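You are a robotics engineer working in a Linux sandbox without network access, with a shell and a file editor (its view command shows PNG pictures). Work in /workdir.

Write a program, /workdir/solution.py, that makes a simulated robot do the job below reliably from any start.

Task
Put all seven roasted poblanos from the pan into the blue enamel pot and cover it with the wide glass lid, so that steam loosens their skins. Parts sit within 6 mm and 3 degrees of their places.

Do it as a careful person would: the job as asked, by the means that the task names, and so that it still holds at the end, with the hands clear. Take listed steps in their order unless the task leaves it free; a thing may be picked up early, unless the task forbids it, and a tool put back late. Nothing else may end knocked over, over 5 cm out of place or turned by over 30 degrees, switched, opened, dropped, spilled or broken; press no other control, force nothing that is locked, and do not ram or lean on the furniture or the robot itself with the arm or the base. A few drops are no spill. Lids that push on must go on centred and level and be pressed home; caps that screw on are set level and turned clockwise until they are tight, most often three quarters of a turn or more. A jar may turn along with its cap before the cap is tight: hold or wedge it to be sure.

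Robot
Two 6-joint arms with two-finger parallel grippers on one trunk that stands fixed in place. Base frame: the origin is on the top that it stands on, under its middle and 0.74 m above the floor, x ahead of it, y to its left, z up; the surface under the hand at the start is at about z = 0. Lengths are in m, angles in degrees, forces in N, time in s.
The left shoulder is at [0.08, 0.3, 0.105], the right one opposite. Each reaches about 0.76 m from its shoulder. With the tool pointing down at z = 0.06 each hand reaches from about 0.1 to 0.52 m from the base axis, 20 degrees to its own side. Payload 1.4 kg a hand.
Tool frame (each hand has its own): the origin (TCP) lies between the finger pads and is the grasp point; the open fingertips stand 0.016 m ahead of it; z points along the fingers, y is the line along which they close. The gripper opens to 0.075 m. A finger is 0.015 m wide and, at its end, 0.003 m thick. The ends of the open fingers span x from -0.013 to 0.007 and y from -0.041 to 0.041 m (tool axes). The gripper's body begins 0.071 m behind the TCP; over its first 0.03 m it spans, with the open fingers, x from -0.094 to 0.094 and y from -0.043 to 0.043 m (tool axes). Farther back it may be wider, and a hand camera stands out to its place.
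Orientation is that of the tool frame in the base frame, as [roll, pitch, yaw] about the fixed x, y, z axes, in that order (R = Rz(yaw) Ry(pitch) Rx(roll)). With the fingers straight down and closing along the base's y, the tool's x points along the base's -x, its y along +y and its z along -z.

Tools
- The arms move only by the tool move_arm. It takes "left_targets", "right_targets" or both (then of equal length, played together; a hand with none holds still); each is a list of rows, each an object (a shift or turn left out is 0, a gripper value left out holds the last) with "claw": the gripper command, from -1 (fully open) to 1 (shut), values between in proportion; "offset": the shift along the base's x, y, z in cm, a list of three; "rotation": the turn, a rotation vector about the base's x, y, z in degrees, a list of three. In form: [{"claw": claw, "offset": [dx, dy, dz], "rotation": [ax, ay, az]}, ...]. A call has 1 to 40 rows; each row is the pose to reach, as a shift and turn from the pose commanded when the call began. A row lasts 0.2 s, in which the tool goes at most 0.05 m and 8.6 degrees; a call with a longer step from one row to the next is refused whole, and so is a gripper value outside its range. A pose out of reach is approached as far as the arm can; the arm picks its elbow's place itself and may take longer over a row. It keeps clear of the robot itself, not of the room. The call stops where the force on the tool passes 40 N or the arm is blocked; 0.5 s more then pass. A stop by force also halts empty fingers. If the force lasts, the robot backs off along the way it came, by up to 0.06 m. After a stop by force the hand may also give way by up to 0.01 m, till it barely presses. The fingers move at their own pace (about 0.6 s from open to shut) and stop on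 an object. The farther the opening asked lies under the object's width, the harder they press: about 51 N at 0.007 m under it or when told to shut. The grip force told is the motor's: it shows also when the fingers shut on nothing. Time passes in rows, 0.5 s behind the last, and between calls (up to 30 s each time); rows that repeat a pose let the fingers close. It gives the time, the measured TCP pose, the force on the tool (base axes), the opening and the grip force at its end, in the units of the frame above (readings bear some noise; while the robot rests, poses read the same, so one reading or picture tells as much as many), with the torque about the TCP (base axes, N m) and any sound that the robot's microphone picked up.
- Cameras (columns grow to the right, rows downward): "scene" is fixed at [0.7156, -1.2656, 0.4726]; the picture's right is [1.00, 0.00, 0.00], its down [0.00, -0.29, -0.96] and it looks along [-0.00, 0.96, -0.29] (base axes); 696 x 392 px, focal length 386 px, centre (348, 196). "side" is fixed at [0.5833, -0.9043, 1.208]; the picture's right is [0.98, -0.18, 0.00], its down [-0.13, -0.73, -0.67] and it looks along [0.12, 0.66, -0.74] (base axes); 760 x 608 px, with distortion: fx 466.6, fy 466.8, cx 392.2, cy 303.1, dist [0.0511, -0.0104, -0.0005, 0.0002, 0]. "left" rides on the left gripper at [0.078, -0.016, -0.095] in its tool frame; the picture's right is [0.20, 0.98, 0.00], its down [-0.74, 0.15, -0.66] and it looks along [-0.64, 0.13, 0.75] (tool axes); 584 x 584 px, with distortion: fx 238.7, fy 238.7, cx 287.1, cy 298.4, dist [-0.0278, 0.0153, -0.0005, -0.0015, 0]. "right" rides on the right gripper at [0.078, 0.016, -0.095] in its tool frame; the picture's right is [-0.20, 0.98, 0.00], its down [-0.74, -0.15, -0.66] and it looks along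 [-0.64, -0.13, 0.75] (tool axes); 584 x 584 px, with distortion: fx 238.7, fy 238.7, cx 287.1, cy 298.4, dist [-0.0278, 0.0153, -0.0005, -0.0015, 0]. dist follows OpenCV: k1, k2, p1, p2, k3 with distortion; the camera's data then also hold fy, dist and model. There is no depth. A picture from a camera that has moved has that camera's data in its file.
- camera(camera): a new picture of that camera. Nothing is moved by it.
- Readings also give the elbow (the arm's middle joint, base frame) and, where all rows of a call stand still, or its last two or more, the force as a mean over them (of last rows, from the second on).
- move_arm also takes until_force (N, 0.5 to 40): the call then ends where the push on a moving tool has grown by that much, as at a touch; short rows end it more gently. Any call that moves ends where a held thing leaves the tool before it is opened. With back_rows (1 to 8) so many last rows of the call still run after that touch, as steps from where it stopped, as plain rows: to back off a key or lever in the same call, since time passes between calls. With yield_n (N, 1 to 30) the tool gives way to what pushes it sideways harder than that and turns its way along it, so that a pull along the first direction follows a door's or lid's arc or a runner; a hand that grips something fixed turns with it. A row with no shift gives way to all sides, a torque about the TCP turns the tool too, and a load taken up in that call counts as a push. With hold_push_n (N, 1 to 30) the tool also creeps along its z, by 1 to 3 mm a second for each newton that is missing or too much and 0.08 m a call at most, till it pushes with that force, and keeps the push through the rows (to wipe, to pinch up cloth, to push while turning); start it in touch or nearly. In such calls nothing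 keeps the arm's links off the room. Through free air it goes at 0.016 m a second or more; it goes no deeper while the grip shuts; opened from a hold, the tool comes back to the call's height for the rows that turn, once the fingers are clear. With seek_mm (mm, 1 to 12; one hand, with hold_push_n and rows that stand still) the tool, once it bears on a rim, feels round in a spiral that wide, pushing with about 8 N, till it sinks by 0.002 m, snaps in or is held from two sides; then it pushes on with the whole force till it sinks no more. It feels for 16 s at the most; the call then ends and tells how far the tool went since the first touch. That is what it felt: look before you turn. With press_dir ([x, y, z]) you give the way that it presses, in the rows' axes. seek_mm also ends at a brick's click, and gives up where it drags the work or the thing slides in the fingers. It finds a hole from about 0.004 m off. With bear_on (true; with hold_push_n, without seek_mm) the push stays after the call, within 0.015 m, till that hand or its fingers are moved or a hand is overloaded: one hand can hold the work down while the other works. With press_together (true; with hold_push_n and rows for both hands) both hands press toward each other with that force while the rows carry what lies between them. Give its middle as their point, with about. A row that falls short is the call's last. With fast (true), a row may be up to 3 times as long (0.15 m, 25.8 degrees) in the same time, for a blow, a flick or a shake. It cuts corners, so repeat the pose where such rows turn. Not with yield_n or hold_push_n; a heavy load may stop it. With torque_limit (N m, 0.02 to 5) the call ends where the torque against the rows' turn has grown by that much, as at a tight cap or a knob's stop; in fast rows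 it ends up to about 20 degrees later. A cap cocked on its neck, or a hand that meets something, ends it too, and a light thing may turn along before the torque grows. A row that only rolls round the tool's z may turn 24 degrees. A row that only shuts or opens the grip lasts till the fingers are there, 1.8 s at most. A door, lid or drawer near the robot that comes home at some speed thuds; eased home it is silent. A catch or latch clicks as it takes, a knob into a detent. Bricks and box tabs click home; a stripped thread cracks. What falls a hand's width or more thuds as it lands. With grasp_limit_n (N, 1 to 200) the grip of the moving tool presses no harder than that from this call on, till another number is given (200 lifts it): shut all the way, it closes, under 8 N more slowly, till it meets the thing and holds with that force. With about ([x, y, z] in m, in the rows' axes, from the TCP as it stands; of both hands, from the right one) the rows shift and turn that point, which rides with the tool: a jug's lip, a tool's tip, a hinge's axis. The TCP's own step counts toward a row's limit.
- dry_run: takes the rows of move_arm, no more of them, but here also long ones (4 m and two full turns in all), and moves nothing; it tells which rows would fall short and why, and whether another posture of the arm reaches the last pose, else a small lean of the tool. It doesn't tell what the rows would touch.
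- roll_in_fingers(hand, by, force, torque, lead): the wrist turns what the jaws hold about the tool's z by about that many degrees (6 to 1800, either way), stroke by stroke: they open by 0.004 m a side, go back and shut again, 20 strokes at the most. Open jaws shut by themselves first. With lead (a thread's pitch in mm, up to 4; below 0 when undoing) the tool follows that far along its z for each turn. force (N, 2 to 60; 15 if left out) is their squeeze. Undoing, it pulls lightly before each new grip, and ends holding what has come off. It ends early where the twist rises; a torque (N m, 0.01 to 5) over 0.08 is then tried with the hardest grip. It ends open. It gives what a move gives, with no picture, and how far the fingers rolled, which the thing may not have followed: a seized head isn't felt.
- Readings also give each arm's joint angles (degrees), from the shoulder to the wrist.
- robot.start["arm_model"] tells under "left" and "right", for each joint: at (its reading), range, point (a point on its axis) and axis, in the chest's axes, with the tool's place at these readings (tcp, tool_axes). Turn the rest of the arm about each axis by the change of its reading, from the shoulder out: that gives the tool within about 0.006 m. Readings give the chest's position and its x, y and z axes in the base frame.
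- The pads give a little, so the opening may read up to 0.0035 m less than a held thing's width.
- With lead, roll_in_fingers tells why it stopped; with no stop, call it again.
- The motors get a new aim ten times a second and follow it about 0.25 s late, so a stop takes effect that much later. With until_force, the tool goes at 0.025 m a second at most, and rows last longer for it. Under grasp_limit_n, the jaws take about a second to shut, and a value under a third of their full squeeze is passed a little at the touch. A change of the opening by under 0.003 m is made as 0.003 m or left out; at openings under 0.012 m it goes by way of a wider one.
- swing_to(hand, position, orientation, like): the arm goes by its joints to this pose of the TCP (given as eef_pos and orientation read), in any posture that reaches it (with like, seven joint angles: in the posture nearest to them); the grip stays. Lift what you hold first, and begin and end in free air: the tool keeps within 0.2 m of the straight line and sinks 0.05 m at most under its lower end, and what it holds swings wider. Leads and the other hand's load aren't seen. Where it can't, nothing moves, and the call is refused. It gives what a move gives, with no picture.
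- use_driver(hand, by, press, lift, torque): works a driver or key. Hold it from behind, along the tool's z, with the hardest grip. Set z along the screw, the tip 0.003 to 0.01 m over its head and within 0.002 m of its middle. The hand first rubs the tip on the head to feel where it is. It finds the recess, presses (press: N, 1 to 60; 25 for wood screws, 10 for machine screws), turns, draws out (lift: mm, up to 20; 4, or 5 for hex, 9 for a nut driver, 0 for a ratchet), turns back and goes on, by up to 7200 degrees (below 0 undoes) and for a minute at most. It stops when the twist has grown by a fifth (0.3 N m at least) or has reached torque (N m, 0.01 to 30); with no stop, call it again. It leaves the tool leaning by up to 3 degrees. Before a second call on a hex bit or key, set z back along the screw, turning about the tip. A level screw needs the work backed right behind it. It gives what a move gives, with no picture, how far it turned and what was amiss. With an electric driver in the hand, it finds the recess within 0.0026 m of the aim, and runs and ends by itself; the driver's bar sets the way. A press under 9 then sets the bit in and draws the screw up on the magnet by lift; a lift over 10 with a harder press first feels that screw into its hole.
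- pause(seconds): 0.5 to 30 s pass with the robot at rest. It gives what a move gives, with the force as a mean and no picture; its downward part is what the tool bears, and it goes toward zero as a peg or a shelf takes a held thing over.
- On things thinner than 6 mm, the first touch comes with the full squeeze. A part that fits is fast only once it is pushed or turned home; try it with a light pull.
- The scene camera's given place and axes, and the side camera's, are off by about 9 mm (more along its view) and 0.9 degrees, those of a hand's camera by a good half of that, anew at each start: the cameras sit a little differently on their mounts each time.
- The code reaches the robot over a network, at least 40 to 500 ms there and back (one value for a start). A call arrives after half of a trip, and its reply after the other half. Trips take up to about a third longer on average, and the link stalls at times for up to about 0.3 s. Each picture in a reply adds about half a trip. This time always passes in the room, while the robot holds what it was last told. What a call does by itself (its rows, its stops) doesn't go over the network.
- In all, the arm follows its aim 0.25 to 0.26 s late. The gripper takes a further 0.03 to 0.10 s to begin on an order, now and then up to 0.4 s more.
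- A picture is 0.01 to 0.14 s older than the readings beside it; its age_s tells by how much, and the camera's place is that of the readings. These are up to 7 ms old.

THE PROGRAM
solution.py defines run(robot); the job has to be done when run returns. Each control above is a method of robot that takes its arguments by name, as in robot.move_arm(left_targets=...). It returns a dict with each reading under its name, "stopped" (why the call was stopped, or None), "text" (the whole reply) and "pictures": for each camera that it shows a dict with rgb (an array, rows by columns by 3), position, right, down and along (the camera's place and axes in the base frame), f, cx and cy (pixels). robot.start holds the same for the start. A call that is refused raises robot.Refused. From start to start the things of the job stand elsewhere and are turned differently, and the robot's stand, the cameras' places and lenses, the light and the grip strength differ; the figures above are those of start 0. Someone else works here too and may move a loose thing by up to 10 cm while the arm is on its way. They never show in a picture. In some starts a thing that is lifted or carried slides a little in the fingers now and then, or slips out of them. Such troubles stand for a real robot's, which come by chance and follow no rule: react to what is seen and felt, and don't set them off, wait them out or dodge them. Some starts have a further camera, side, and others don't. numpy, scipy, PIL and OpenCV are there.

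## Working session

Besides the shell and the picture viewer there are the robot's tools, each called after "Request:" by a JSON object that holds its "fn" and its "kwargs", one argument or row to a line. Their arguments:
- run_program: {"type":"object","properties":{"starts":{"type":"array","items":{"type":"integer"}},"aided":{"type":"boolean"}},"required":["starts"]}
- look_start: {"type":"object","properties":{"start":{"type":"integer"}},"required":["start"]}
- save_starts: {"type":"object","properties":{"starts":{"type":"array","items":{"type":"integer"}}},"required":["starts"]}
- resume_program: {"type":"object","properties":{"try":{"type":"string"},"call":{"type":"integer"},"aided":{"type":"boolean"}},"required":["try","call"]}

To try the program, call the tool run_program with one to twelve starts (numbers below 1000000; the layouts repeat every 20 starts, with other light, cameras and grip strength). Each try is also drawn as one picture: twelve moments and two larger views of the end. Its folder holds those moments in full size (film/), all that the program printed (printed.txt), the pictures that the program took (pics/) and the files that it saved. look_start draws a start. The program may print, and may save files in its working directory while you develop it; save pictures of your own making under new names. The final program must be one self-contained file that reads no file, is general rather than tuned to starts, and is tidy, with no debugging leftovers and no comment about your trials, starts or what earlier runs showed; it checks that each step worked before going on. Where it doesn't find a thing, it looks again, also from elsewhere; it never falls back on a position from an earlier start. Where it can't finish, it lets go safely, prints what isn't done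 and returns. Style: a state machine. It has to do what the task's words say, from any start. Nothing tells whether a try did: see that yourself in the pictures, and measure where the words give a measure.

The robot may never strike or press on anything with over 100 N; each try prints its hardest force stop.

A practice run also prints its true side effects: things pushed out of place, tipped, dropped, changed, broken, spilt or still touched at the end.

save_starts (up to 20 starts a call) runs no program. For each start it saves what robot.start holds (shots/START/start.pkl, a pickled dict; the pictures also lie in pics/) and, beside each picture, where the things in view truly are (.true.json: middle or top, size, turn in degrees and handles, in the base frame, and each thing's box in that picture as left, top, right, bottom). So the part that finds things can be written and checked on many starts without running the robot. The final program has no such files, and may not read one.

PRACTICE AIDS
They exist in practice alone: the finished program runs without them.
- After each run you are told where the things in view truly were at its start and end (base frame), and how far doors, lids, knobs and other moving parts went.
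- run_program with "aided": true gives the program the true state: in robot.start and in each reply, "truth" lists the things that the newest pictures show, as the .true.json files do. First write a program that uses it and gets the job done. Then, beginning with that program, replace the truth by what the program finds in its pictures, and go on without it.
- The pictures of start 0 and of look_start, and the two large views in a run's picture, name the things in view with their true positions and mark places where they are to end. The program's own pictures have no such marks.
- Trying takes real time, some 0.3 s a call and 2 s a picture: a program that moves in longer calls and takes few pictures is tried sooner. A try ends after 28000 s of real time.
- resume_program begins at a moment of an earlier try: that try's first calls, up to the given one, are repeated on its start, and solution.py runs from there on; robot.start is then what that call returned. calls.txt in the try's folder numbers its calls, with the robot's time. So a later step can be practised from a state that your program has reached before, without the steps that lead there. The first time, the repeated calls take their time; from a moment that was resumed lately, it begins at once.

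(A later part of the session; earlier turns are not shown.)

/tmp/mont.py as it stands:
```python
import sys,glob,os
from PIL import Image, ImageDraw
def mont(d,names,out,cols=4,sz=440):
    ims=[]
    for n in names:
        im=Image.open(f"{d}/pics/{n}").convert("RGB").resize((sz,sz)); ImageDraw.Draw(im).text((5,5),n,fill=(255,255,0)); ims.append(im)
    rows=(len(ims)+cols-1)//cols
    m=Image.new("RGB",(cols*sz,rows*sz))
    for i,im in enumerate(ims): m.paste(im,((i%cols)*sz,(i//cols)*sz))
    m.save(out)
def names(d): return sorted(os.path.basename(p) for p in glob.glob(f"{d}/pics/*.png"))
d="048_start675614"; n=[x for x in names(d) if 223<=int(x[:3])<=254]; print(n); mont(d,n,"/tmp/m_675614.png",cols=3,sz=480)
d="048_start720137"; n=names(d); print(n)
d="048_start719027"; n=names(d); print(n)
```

View /tmp/m_675614.png

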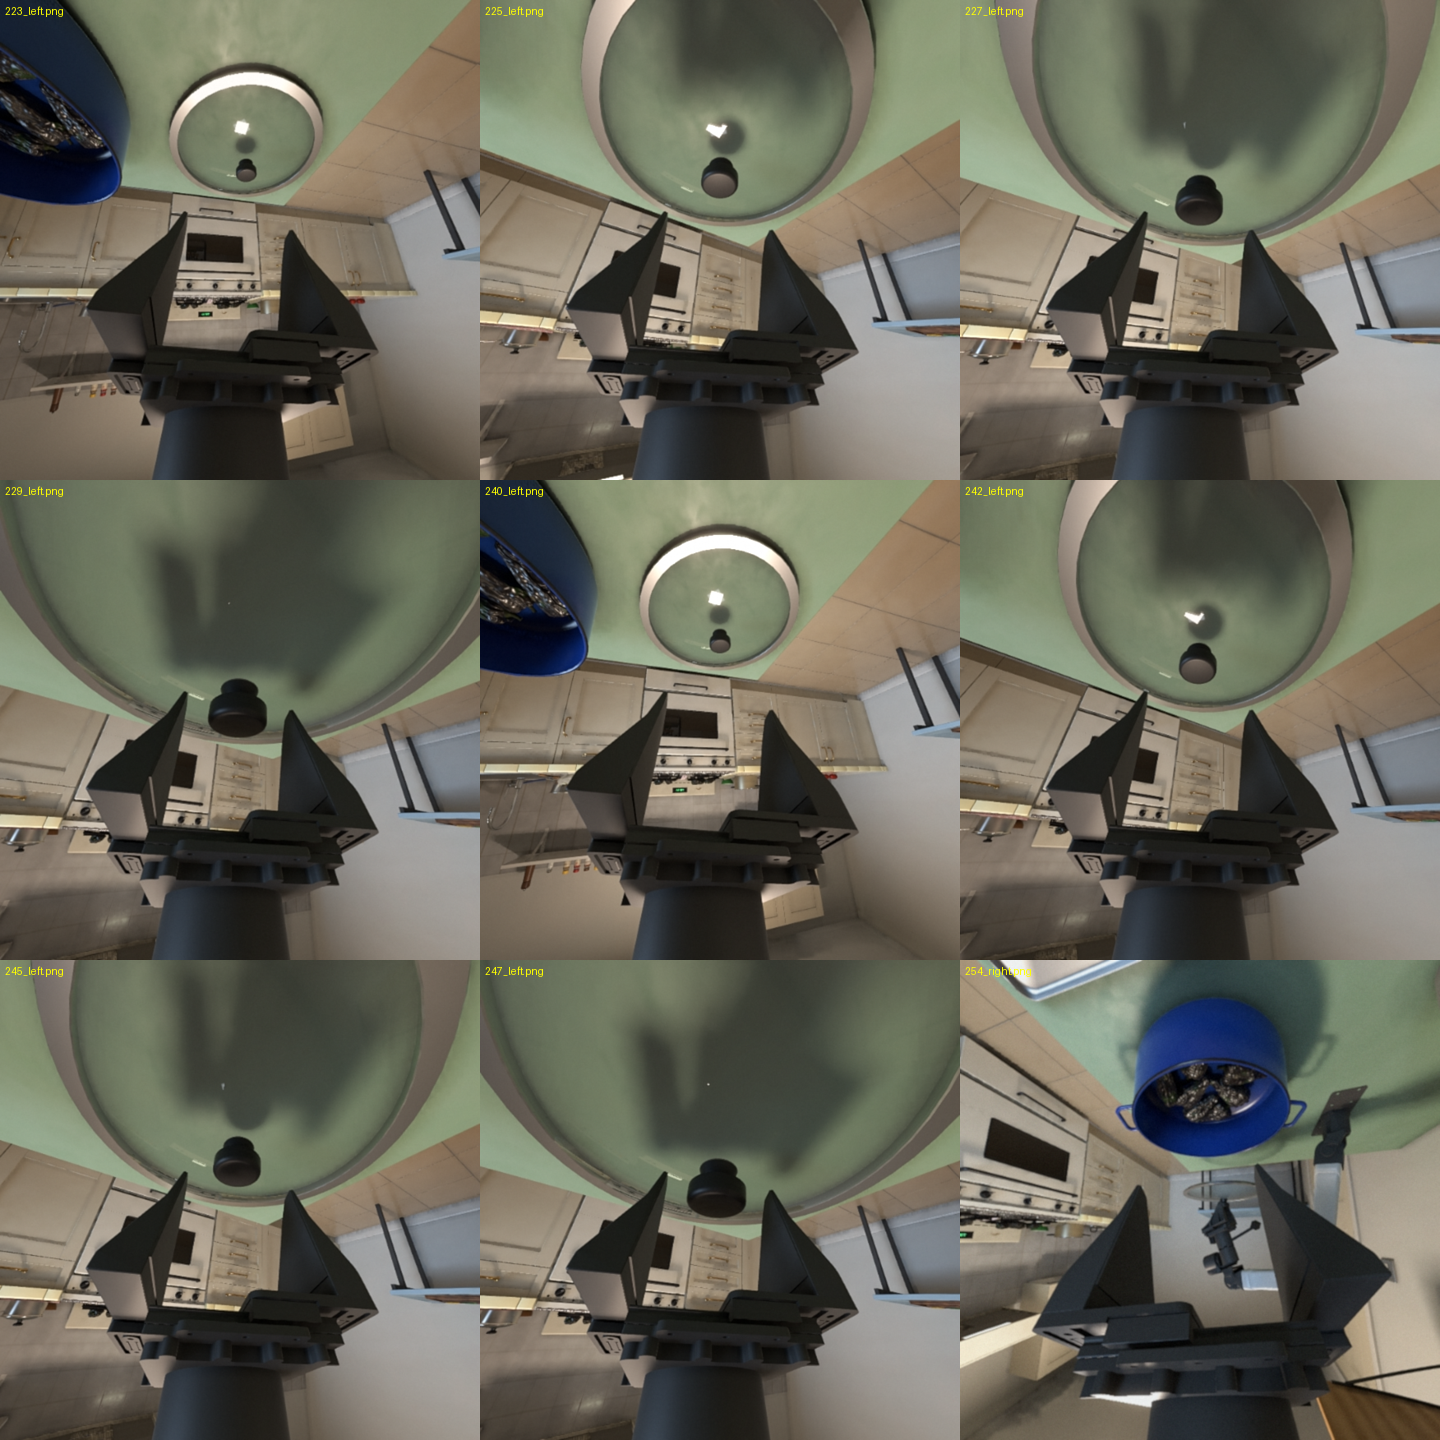

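```bash
cd /workdir; cp solution.py /tmp/solution_final.py; cat > solution.py <<'E'
def run(robot):
    s = robot.start
    for k in ("clock", "stopped", "left_eef_pos", "left_gripper_width", "left_grip_force", "right_eef_pos", "right_gripper_width", "right_grip_force"):
        print(k, s.get(k))
    print(str(s.get("text"))[:500])
E
```

```text
(no output)
```

Request:
{"fn": "resume_program", "kwargs": {
  "try": "048_start675614",
  "call": 195
}}

```text
start 675614: the program ran to its end; ended at 446 s after 0 calls; force stops 0; side effects: none; picture: runs/049_start675614/film.png
truly, at the start (base frame, m): blue enamel pot middle [0.35, 0.08, 0.055], turned 165.0 degrees; roasted poblano middle [0.497, -0.205, 0.021], turned -158.0 degrees; roasted poblano middle [0.422, -0.186, 0.021], turned 10.0 degrees; roasted poblano middle [0.341, -0.197, 0.021], turned -161.0 degrees; roasted poblano middle [0.262, -0.193, 0.021], turned -171.0 degrees; roasted poblano middle [0.459, -0.33, 0.021], turned 25.0 degrees; roasted poblano middle [0.372, -0.341, 0.021], turned -172.0 degrees; roasted poblano middle [0.29, -0.321, 0.021], turned 20.0 degrees; wide glass lid middle [0.401, 0.422, 0.03], turned 86.0 degrees; roasting pan middle [0.377, -0.263, 0.007], turned 87.0 degrees; mill spindle middle [0.255, -0.498, 0.098], turned 90.0 degrees; spindle block middle [0.255, -0.52, 0.019], turned 90.0 degrees; crank washer middle [0.255, -0.548, 0.039], turned 90.0 degrees; clay dish middle [0.11, -0.505, 0.019], turned 90.0 degrees; nylon bush middle [0.195, -0.602, 0.012], turned 90.0 degrees; wing nut middle [0.275, -0.65, 0.01], turned -170.0 degrees
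truly, at the end (base frame, m): blue enamel pot middle [0.35, 0.08, 0.055], turned 165.0 degrees; roasted poblano middle [0.433, 0.043, 0.027], turned 163.0 degrees; roasted poblano middle [0.391, 0.086, 0.024], turned -157.0 degrees; roasted poblano middle [0.353, 0.01, 0.021], turned 98.0 degrees; roasted poblano middle [0.357, 0.174, 0.021], turned 132.0 degrees; roasted poblano middle [0.311, 0.113, 0.021], turned 99.0 degrees; roasted poblano middle [0.279, 0.066, 0.021], turned -106.0 degrees; roasted poblano middle [0.388, 0.143, 0.021], turned -57.0 degrees; wide glass lid middle [0.396, 0.424, 0.03], turned 86.0 degrees; roasting pan middle [0.378, -0.263, 0.007], turned 87.0 degrees; mill spindle middle [0.255, -0.498, 0.098], turned 90.0 degrees; spindle block middle [0.255, -0.52, 0.019], turned 90.0 degrees; crank washer middle [0.255, -0.548, 0.039], turned 90.0 degrees
clock 445.7
stopped stopped in row 5 (left hand): the held thing left the tool; the commanded pose is now the measured one
left_eef_pos [0.4044, 0.4286, 0.1617]
left_gripper_width 0.0
left_grip_force 41.1
right_eef_pos [0.3321, -0.1946, 0.2694]
right_gripper_width 0.0745
right_grip_force 0.1
clock: 445.7
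left_eef_pos: [0.4044, 0.4286, 0.1617]
left_orientation: [-179.5, 22.3, -159.7]
left_ft_force: [0.3, -1.4, -2.0]
left_wrist_torque: [0.04, -0.08, 0.03]
left_gripper_width: 0.0
left_grip_force: 41.1
left_joint angles: [-20.7, 10.4, 0.0, 85.1, 62.2, 89.4, -0.3]
left_elbow: [0.123, 0.324, 0.3651]
right_eef_pos: [0.3321, -0.1946, 0.2694]
right_orientation: [131.6, -37.4, 139.7]
right_ft_force: [-0.9, 0.6, 1.8]
right_wrist_torque: [-0.1, 0.06, -0.02]
right_gripper_width: 0.0745
right_gri
```

Request:
{"fn": "resume_program", "kwargs": {
  "try": "048_start720137",
  "call": 123
}}

```text
start 720137: the program ran to its end; ended at 234 s after 0 calls; force stops 0; side effects: none; picture: runs/050_start720137/film.png
truly, at the start (base frame, m): blue enamel pot middle [0.4, 0.13, 0.055], turned 165.0 degrees; roasted poblano middle [0.55, -0.155, 0.021], turned -159.0 degrees; roasted poblano middle [0.475, -0.135, 0.021], turned 9.0 degrees; roasted poblano middle [0.394, -0.145, 0.021], turned -162.0 degrees; roasted poblano middle [0.315, -0.14, 0.021], turned -172.0 degrees; roasted poblano middle [0.51, -0.279, 0.021], turned 24.0 degrees; roasted poblano middle [0.423, -0.289, 0.021], turned -173.0 degrees; roasted poblano middle [0.341, -0.269, 0.021], turned 19.0 degrees; wide glass lid middle [0.477, 0.489, 0.03], turned 0.0 degrees; roasting pan middle [0.43, -0.212, 0.007], turned 86.0 degrees; mill spindle middle [0.305, -0.448, 0.098], turned 90.0 degrees; spindle block middle [0.305, -0.47, 0.019], turned 90.0 degrees; crank washer middle [0.305, -0.498, 0.039], turned 90.0 degrees; clay dish middle [0.16, -0.455, 0.019], turned 90.0 degrees; nylon bush middle [0.245, -0.552, 0.012], turned 90.0 degrees; wing nut middle [0.325, -0.6, 0.01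], turned -170.0 degrees
truly, at the end (base frame, m): blue enamel pot middle [0.4, 0.13, 0.055], turned 165.0 degrees; roasted poblano middle [0.55, -0.155, 0.021], turned -154.0 degrees; roasted poblano middle [0.475, -0.135, 0.021], turned 13.0 degrees; roasted poblano middle [0.413, 0.07, 0.021], turned 163.0 degrees; roasted poblano middle [0.323, -0.142, 0.021], turned -171.0 degrees; roasted poblano middle [0.363, 0.093, 0.021], turned 122.0 degrees; roasted poblano middle [0.452, 0.189, 0.021], turned -71.0 degrees; roasted poblano middle [0.36, 0.159, 0.021], turned 61.0 degrees; wide glass lid middle [0.477, 0.489, 0.03], turned 0.0 degrees; roasting pan middle [0.43, -0.212, 0.007], turned 86.0 degrees; mill spindle middle [0.305, -0.448, 0.098], turned 90.0 degrees; spindle block middle [0.305, -0.47, 0.019], turned 90.0 degrees; clay dish middle [0.16, -0.455, 0.019], turned 90.0 degrees; crank washer middle [0.305, -0.498, 0.039], turned 90.0 degrees; corn husk tamale middle [0.351, -0.002, -0.284], turned 90.0 degrees; nylon bush middle [0.245, -0.552, 0.012], turned 90.0 degrees
clock 234.0
stopped stopped in row 6 (right hand): the held thing left the tool; the commanded pose is now the measured one
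left_eef_pos [0.2167, 0.3552, 0.2605]
left_gripper_width 0.075
left_grip_force 0.0
right_eef_pos [0.312, -0.15, 0.0866]
right_gripper_width 0.029
right_grip_force 0.2
clock: 234.0
left_eef_pos: [0.2167, 0.3552, 0.2605]
left_orientation: [171.7, 28.8, -178.3]
left_ft_force: [-0.4, 0.1, -0.2]
left_wrist_torque: [-0.06, -0.03, 0.0]
left_gripper_width: 0.075
left_grip_force: 0.0
left_joint angles: [-14.4, -30.4, 0.0, 95.6, 84.9, 92.1, -11.1]
left_elbow: [-0.0499, 0.2721, 0.333]
right_eef_pos: [0.312, -0.15, 0.0866]
right_orientation: [-179.9, 3.5, -105.3]
right_ft_force: [1.8, 0.0, -1.4]
right_wrist_torque: [0.0, -0.04, 0.0]
right_gripper_width: 0.029
right_grip_
```

```bash
cd /workdir/runs; cat >> /tmp/mont.py <<'E'
d="048_start720137"; mont(d,["127_right.png","129_right.png","132_right.png","159_right.png","161_right.png","164_right.png"],"/tmp/m_720137.png",cols=3,sz=520)
d="048_start719027"; mont(d,["188_right.png","190_right.png","213_right.png","218_right.png","245_right.png","249_right.png","274_right.png","282_right.png","284_right.png"],"/tmp/m_719027.png",cols=3,sz=520)
E
python /tmp/mont.py >/dev/null; sed -n 152,236p 048_start719027/calls.txt | awk '{printf "%s:%s:%s  ", $1,$2,$4}'
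```

```text
152:316.7:camera  153:322.1:move_arm  154:322.3:camera  155:324.6:move_arm  156:324.8:camera  157:327.0:move_arm  158:328.7:move_arm  159:330.3:move_arm  160:331.9:move_arm  161:334.0:move_arm  162:335.8:move_arm  163:337.4:move_arm  164:339.0:move_arm  165:340.6:move_arm  166:341.9:move_arm  167:345.3:move_arm  168:347.0:move_arm  169:349.1:move_arm  170:352.6:move_arm  171:354.5:move_arm  172:356.0:move_arm  173:357.9:move_arm  174:359.9:move_arm  175:360.1:camera  176:363.3:move_arm  177:363.6:camera  178:369.2:move_arm  179:369.5:camera  180:371.8:move_arm  181:372.0:camera  182:374.3:move_arm  183:376.0:move_arm  184:377.6:move_arm  185:379.1:move_arm  186:381.2:move_arm  187:383.2:move_arm  188:385.6:move_arm  189:387.1:move_arm  190:388.9:move_arm  191:395.2:move_arm  192:396.8:move_arm  193:399.0:move_arm  194:401.0:move_arm  195:402.5:move_arm  196:404.0:move_arm  197:405.6:move_arm  198:410.1:move_arm  199:411.6:move_arm  200:413.2:move_arm  201:415.2:move_arm  202:417.4:move_arm  203:419.9:move_arm  204:420.2:camera  205:425.4:move_arm  206:425.6:camera  207:431.6:move_arm  208:431.9:camera  209:434.0:move_arm  210:434.2:camera  211:436.4:move_arm  212:438.1:move_arm  213:439.6:move_arm  214:441.4:move_arm  215:443.2:move_arm  216:444.8:move_arm  217:446.3:move_arm  218:448.5:move_arm  219:450.1:move_arm  220:451.8:move_arm  221:453.6:move_arm  222:455.1:move_arm  223:456.9:move_arm  224:459.1:move_arm  225:461.7:move_arm  226:463.8:move_arm  227:466.0:move_arm  228:467.7:move_arm  229:469.9:move_arm  230:471.4:move_arm  231:473.4:move_arm  232:477.4:move_arm  233:477.6:camera  234:482.0:move_arm  235:483.8:move_arm  236:486.2:move_arm  
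```

View /tmp/m_720137.png

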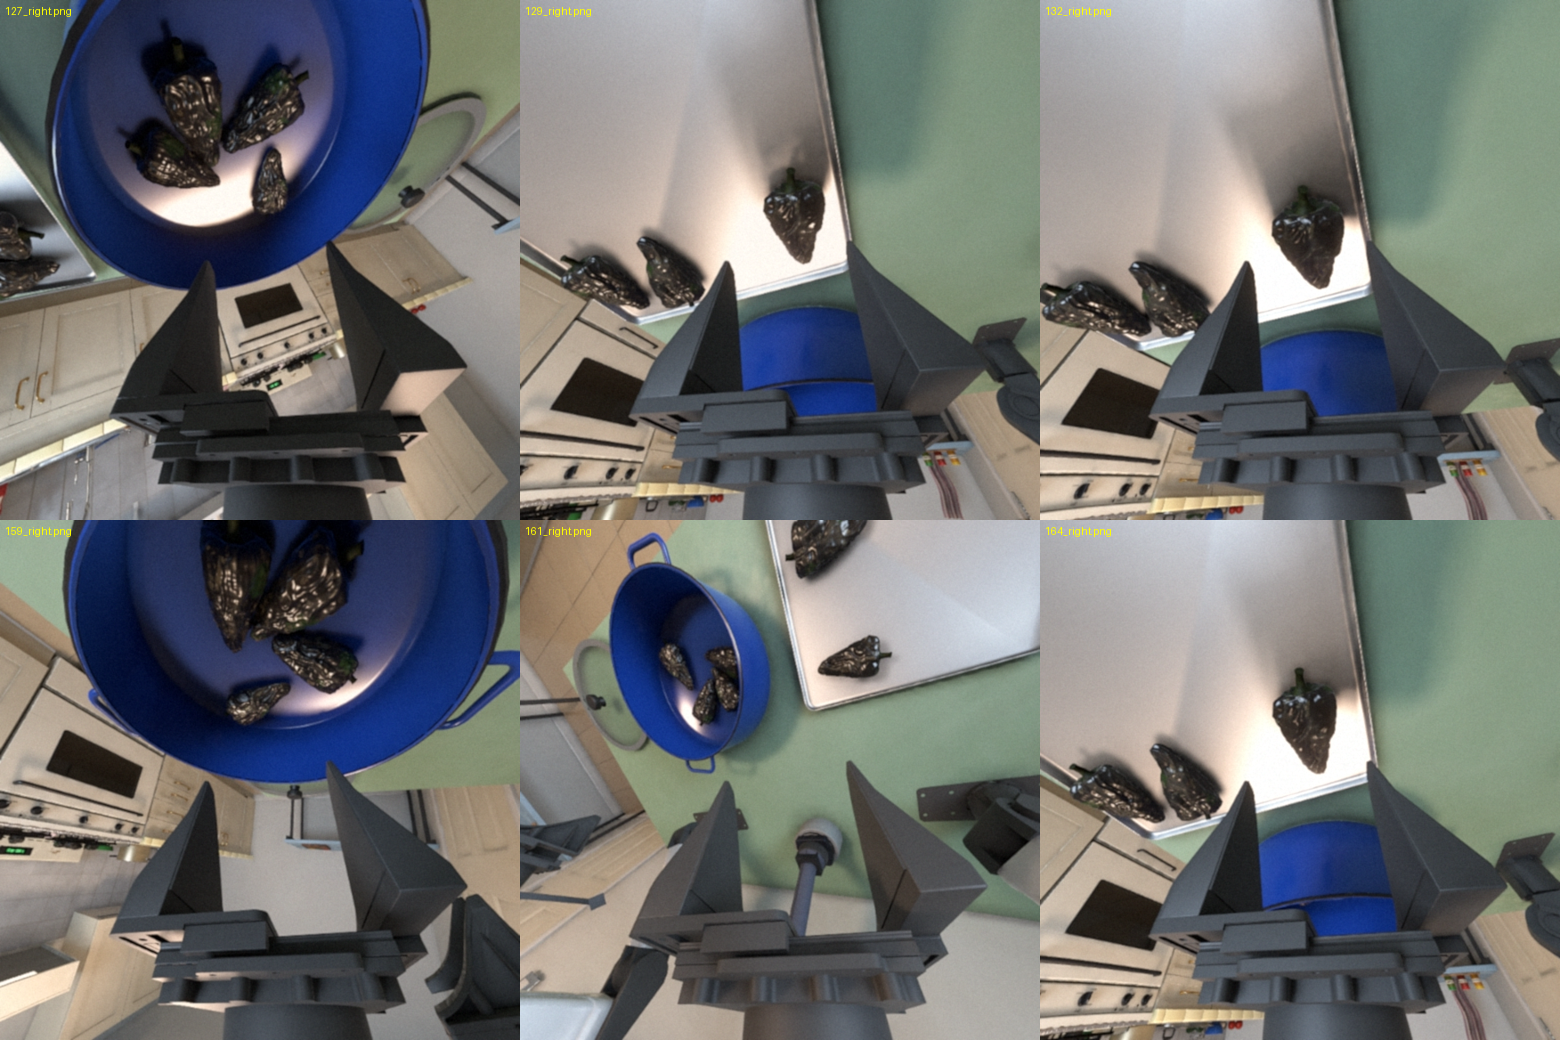

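View /tmp/m_719027.png

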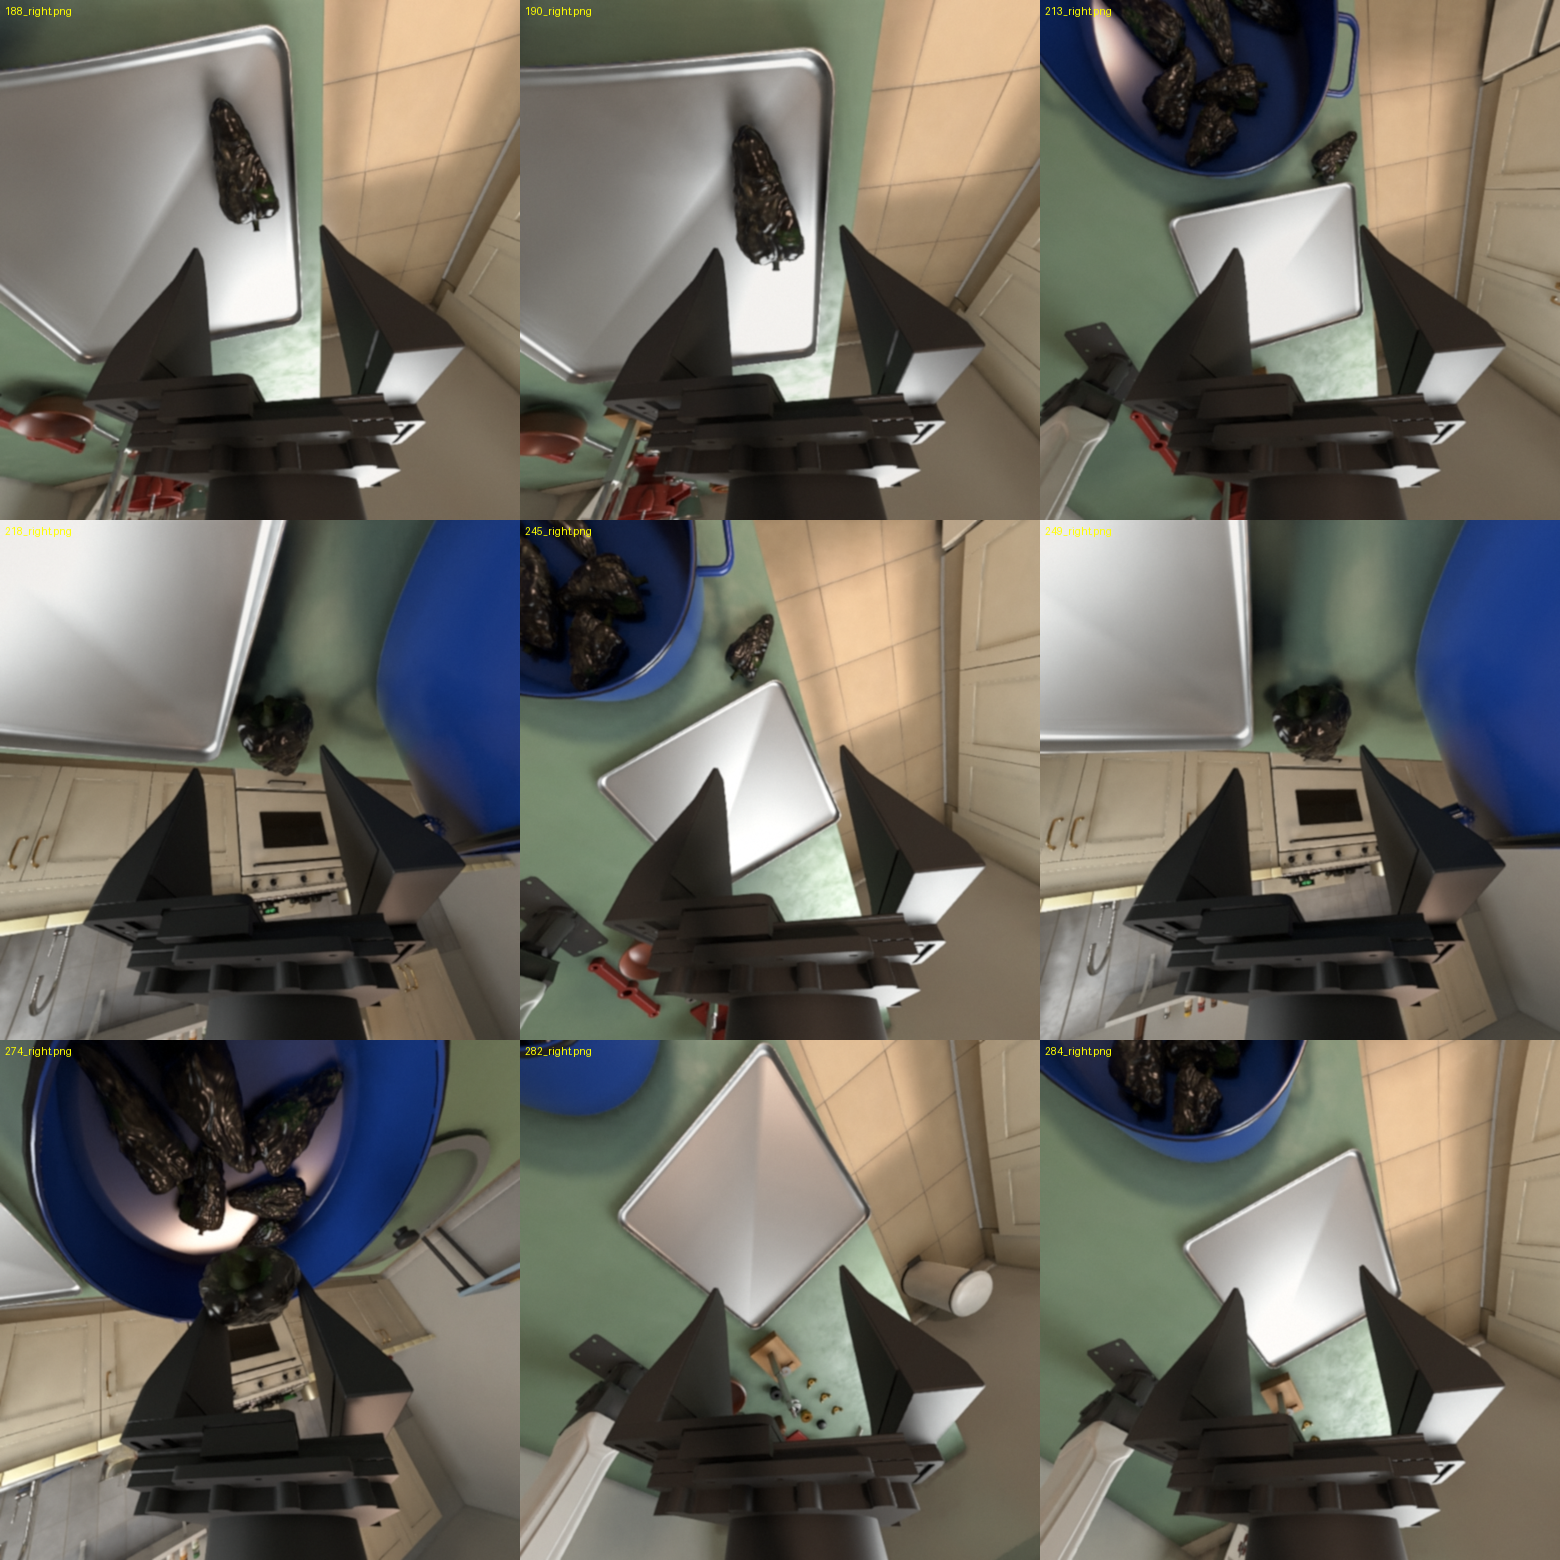

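Request:
{"fn": "resume_program", "kwargs": {
  "try": "048_start719027",
  "call": 170
}}

```text
start 719027: the program ran to its end; ended at 353 s after 0 calls; force stops 0; side effects: none; picture: runs/051_start719027/film.png
truly, at the start (base frame, m): blue enamel pot middle [0.4, 0.13, 0.055], turned 165.0 degrees; roasted poblano middle [0.547, -0.141, 0.021], turned -156.0 degrees; roasted poblano middle [0.471, -0.124, 0.021], turned 12.0 degrees; roasted poblano middle [0.391, -0.138, 0.021], turned -159.0 degrees; roasted poblano middle [0.311, -0.137, 0.021], turned -169.0 degrees; roasted poblano middle [0.513, -0.267, 0.021], turned 27.0 degrees; roasted poblano middle [0.426, -0.28, 0.021], turned -170.0 degrees; roasted poblano middle [0.344, -0.264, 0.021], turned 22.0 degrees; wide glass lid middle [0.444, 0.472, 0.03], turned 95.0 degrees; roasting pan middle [0.429, -0.203, 0.007], turned 89.0 degrees; mill spindle middle [0.305, -0.448, 0.098], turned 90.0 degrees; spindle block middle [0.305, -0.47, 0.019], turned 90.0 degrees; crank washer middle [0.305, -0.498, 0.039], turned 90.0 degrees; clay dish middle [0.16, -0.455, 0.019], turned 90.0 degrees; nylon bush middle [0.245, -0.552, 0.012], turned 90.0 degrees; wing nut middle [0.325, -0.6, 0.01], turned -170.0 degrees
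truly, at the end (base frame, m): blue enamel pot middle [0.4, 0.13, 0.055], turned 165.0 degrees; roasted poblano middle [0.562, -0.009, 0.017], turned 135.0 degrees; roasted poblano middle [0.373, 0.049, 0.021], turned 117.0 degrees; roasted poblano middle [0.419, 0.101, 0.021], turned 13.0 degrees; roasted poblano middle [0.342, 0.103, 0.027], turned 5.0 degrees; roasted poblano middle [0.341, 0.173, 0.021], turned -109.0 degrees; roasted poblano middle [0.417, 0.183, 0.021], turned 26.0 degrees; roasted poblano middle [0.482, 0.191, 0.021], turned -144.0 degrees; wide glass lid middle [0.444, 0.472, 0.03], turned 95.0 degrees; roasting pan middle [0.429, -0.203, 0.007], turned 89.0 degrees
clock 352.6
stopped stopped in row 13 (right hand): the held thing left the tool; the commanded pose is now the measured one
left_eef_pos [0.2147, 0.3551, 0.2599]
left_gripper_width 0.075
left_grip_force 0.0
right_eef_pos [0.4483, 0.0225, 0.1945]
right_gripper_width 0.0326
right_grip_force 0.2
clock: 352.6
left_eef_pos: [0.2147, 0.3551, 0.2599]
left_orientation: [171.3, 28.8, -178.5]
left_ft_force: [-0.1, -0.1, -0.4]
left_wrist_torque: [-0.03, -0.02, 0.0]
left_gripper_width: 0.075
left_grip_force: 0.0
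left_joint angles: [-14.1, -30.9, 0.0, 96.0, 85.0, 92.5, -11.1]
left_elbow: [-0.0518, 0.2721, 0.3319]
right_eef_pos: [0.4483, 0.0225, 0.1945]
right_orientation: [159.3, -3.9, 124.2]
right_ft_force: [0.3, -0.1, -2.5]
right_wrist_torque: [-0.04, -0.03, -0.06]
right_gripper_width: 0.0326
ri
```

Request:
{"fn": "resume_program", "kwargs": {
  "try": "048_start719027",
  "call": 200
}}

```text
start 719027: the program ran to its end; ended at 412 s after 0 calls; force stops 0; side effects: none; picture: runs/052_start719027/film.png
truly, at the start (base frame, m): blue enamel pot middle [0.4, 0.13, 0.055], turned 165.0 degrees; roasted poblano middle [0.547, -0.141, 0.021], turned -156.0 degrees; roasted poblano middle [0.471, -0.124, 0.021], turned 12.0 degrees; roasted poblano middle [0.391, -0.138, 0.021], turned -159.0 degrees; roasted poblano middle [0.311, -0.137, 0.021], turned -169.0 degrees; roasted poblano middle [0.513, -0.267, 0.021], turned 27.0 degrees; roasted poblano middle [0.426, -0.28, 0.021], turned -170.0 degrees; roasted poblano middle [0.344, -0.264, 0.021], turned 22.0 degrees; wide glass lid middle [0.444, 0.472, 0.03], turned 95.0 degrees; roasting pan middle [0.429, -0.203, 0.007], turned 89.0 degrees; mill spindle middle [0.305, -0.448, 0.098], turned 90.0 degrees; spindle block middle [0.305, -0.47, 0.019], turned 90.0 degrees; crank washer middle [0.305, -0.498, 0.039], turned 90.0 degrees; clay dish middle [0.16, -0.455, 0.019], turned 90.0 degrees; nylon bush middle [0.245, -0.552, 0.012], turned 90.0 degrees; wing nut middle [0.325, -0.6, 0.01], turned -170.0 degrees
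truly, at the end (base frame, m): blue enamel pot middle [0.4, 0.13, 0.055], turned 165.0 degrees; roasted poblano middle [0.571, -0.165, 0.021], turned -170.0 degrees; roasted poblano middle [0.373, 0.049, 0.021], turned 117.0 degrees; roasted poblano middle [0.419, 0.101, 0.021], turned 11.0 degrees; roasted poblano middle [0.342, 0.103, 0.027], turned 5.0 degrees; roasted poblano middle [0.341, 0.173, 0.021], turned -109.0 degrees; roasted poblano middle [0.417, 0.183, 0.021], turned 26.0 degrees; roasted poblano middle [0.482, 0.191, 0.021], turned -144.0 degrees; wide glass lid middle [0.444, 0.472, 0.03], turned 95.0 degrees; roasting pan middle [0.429, -0.203, 0.007], turned 89.0 degrees; corn husk tamale middle [0.351, -0.002, -0.284], turned 90.0 degrees; corn husk tamale middle [0.351, 0.066, -0.284], turned 90.0 degrees
clock 412.2
stopped None
left_eef_pos [0.2149, 0.3548, 0.2599]
left_gripper_width 0.075
left_grip_force 0.1
right_eef_pos [0.6341, -0.079, 0.0097]
right_gripper_width 0.0
right_grip_force 46.3
clock: 412.2
left_eef_pos: [0.2149, 0.3548, 0.2599]
left_orientation: [171.2, 28.8, -178.6]
left_ft_force: [-0.3, 0.1, -0.5]
left_mean force: [-0.31, 0.16, -0.14]
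left_wrist_torque: [-0.01, 0.04, 0.01]
left_gripper_width: 0.075
left_grip_force: 0.1
left_joint angles: [-14.0, -30.9, 0.0, 96.0, 85.0, 92.6, -11.0]
left_elbow: [-0.0519, 0.2721, 0.3319]
right_eef_pos: [0.6341, -0.079, 0.0097]
right_orientation: [175.4, 37.0, -157.0]
right_ft_force: [1.2, 0.0, -0.9]
right_mean force: [1.29, 0.08, -0.9
```

```bash
cd /workdir; cp /tmp/solution_final.py solution.py; cmp solution.py dev/final.py && for d in runs/048_start*; do cmp solution.py $d/solution.py || echo DIFF $d; done; echo checked; python -c "import solution; print(callable(solution.run))"; wc -l solution.py; rm -rf __pycache__
```

```text
checked
True
1396 solution.py
```

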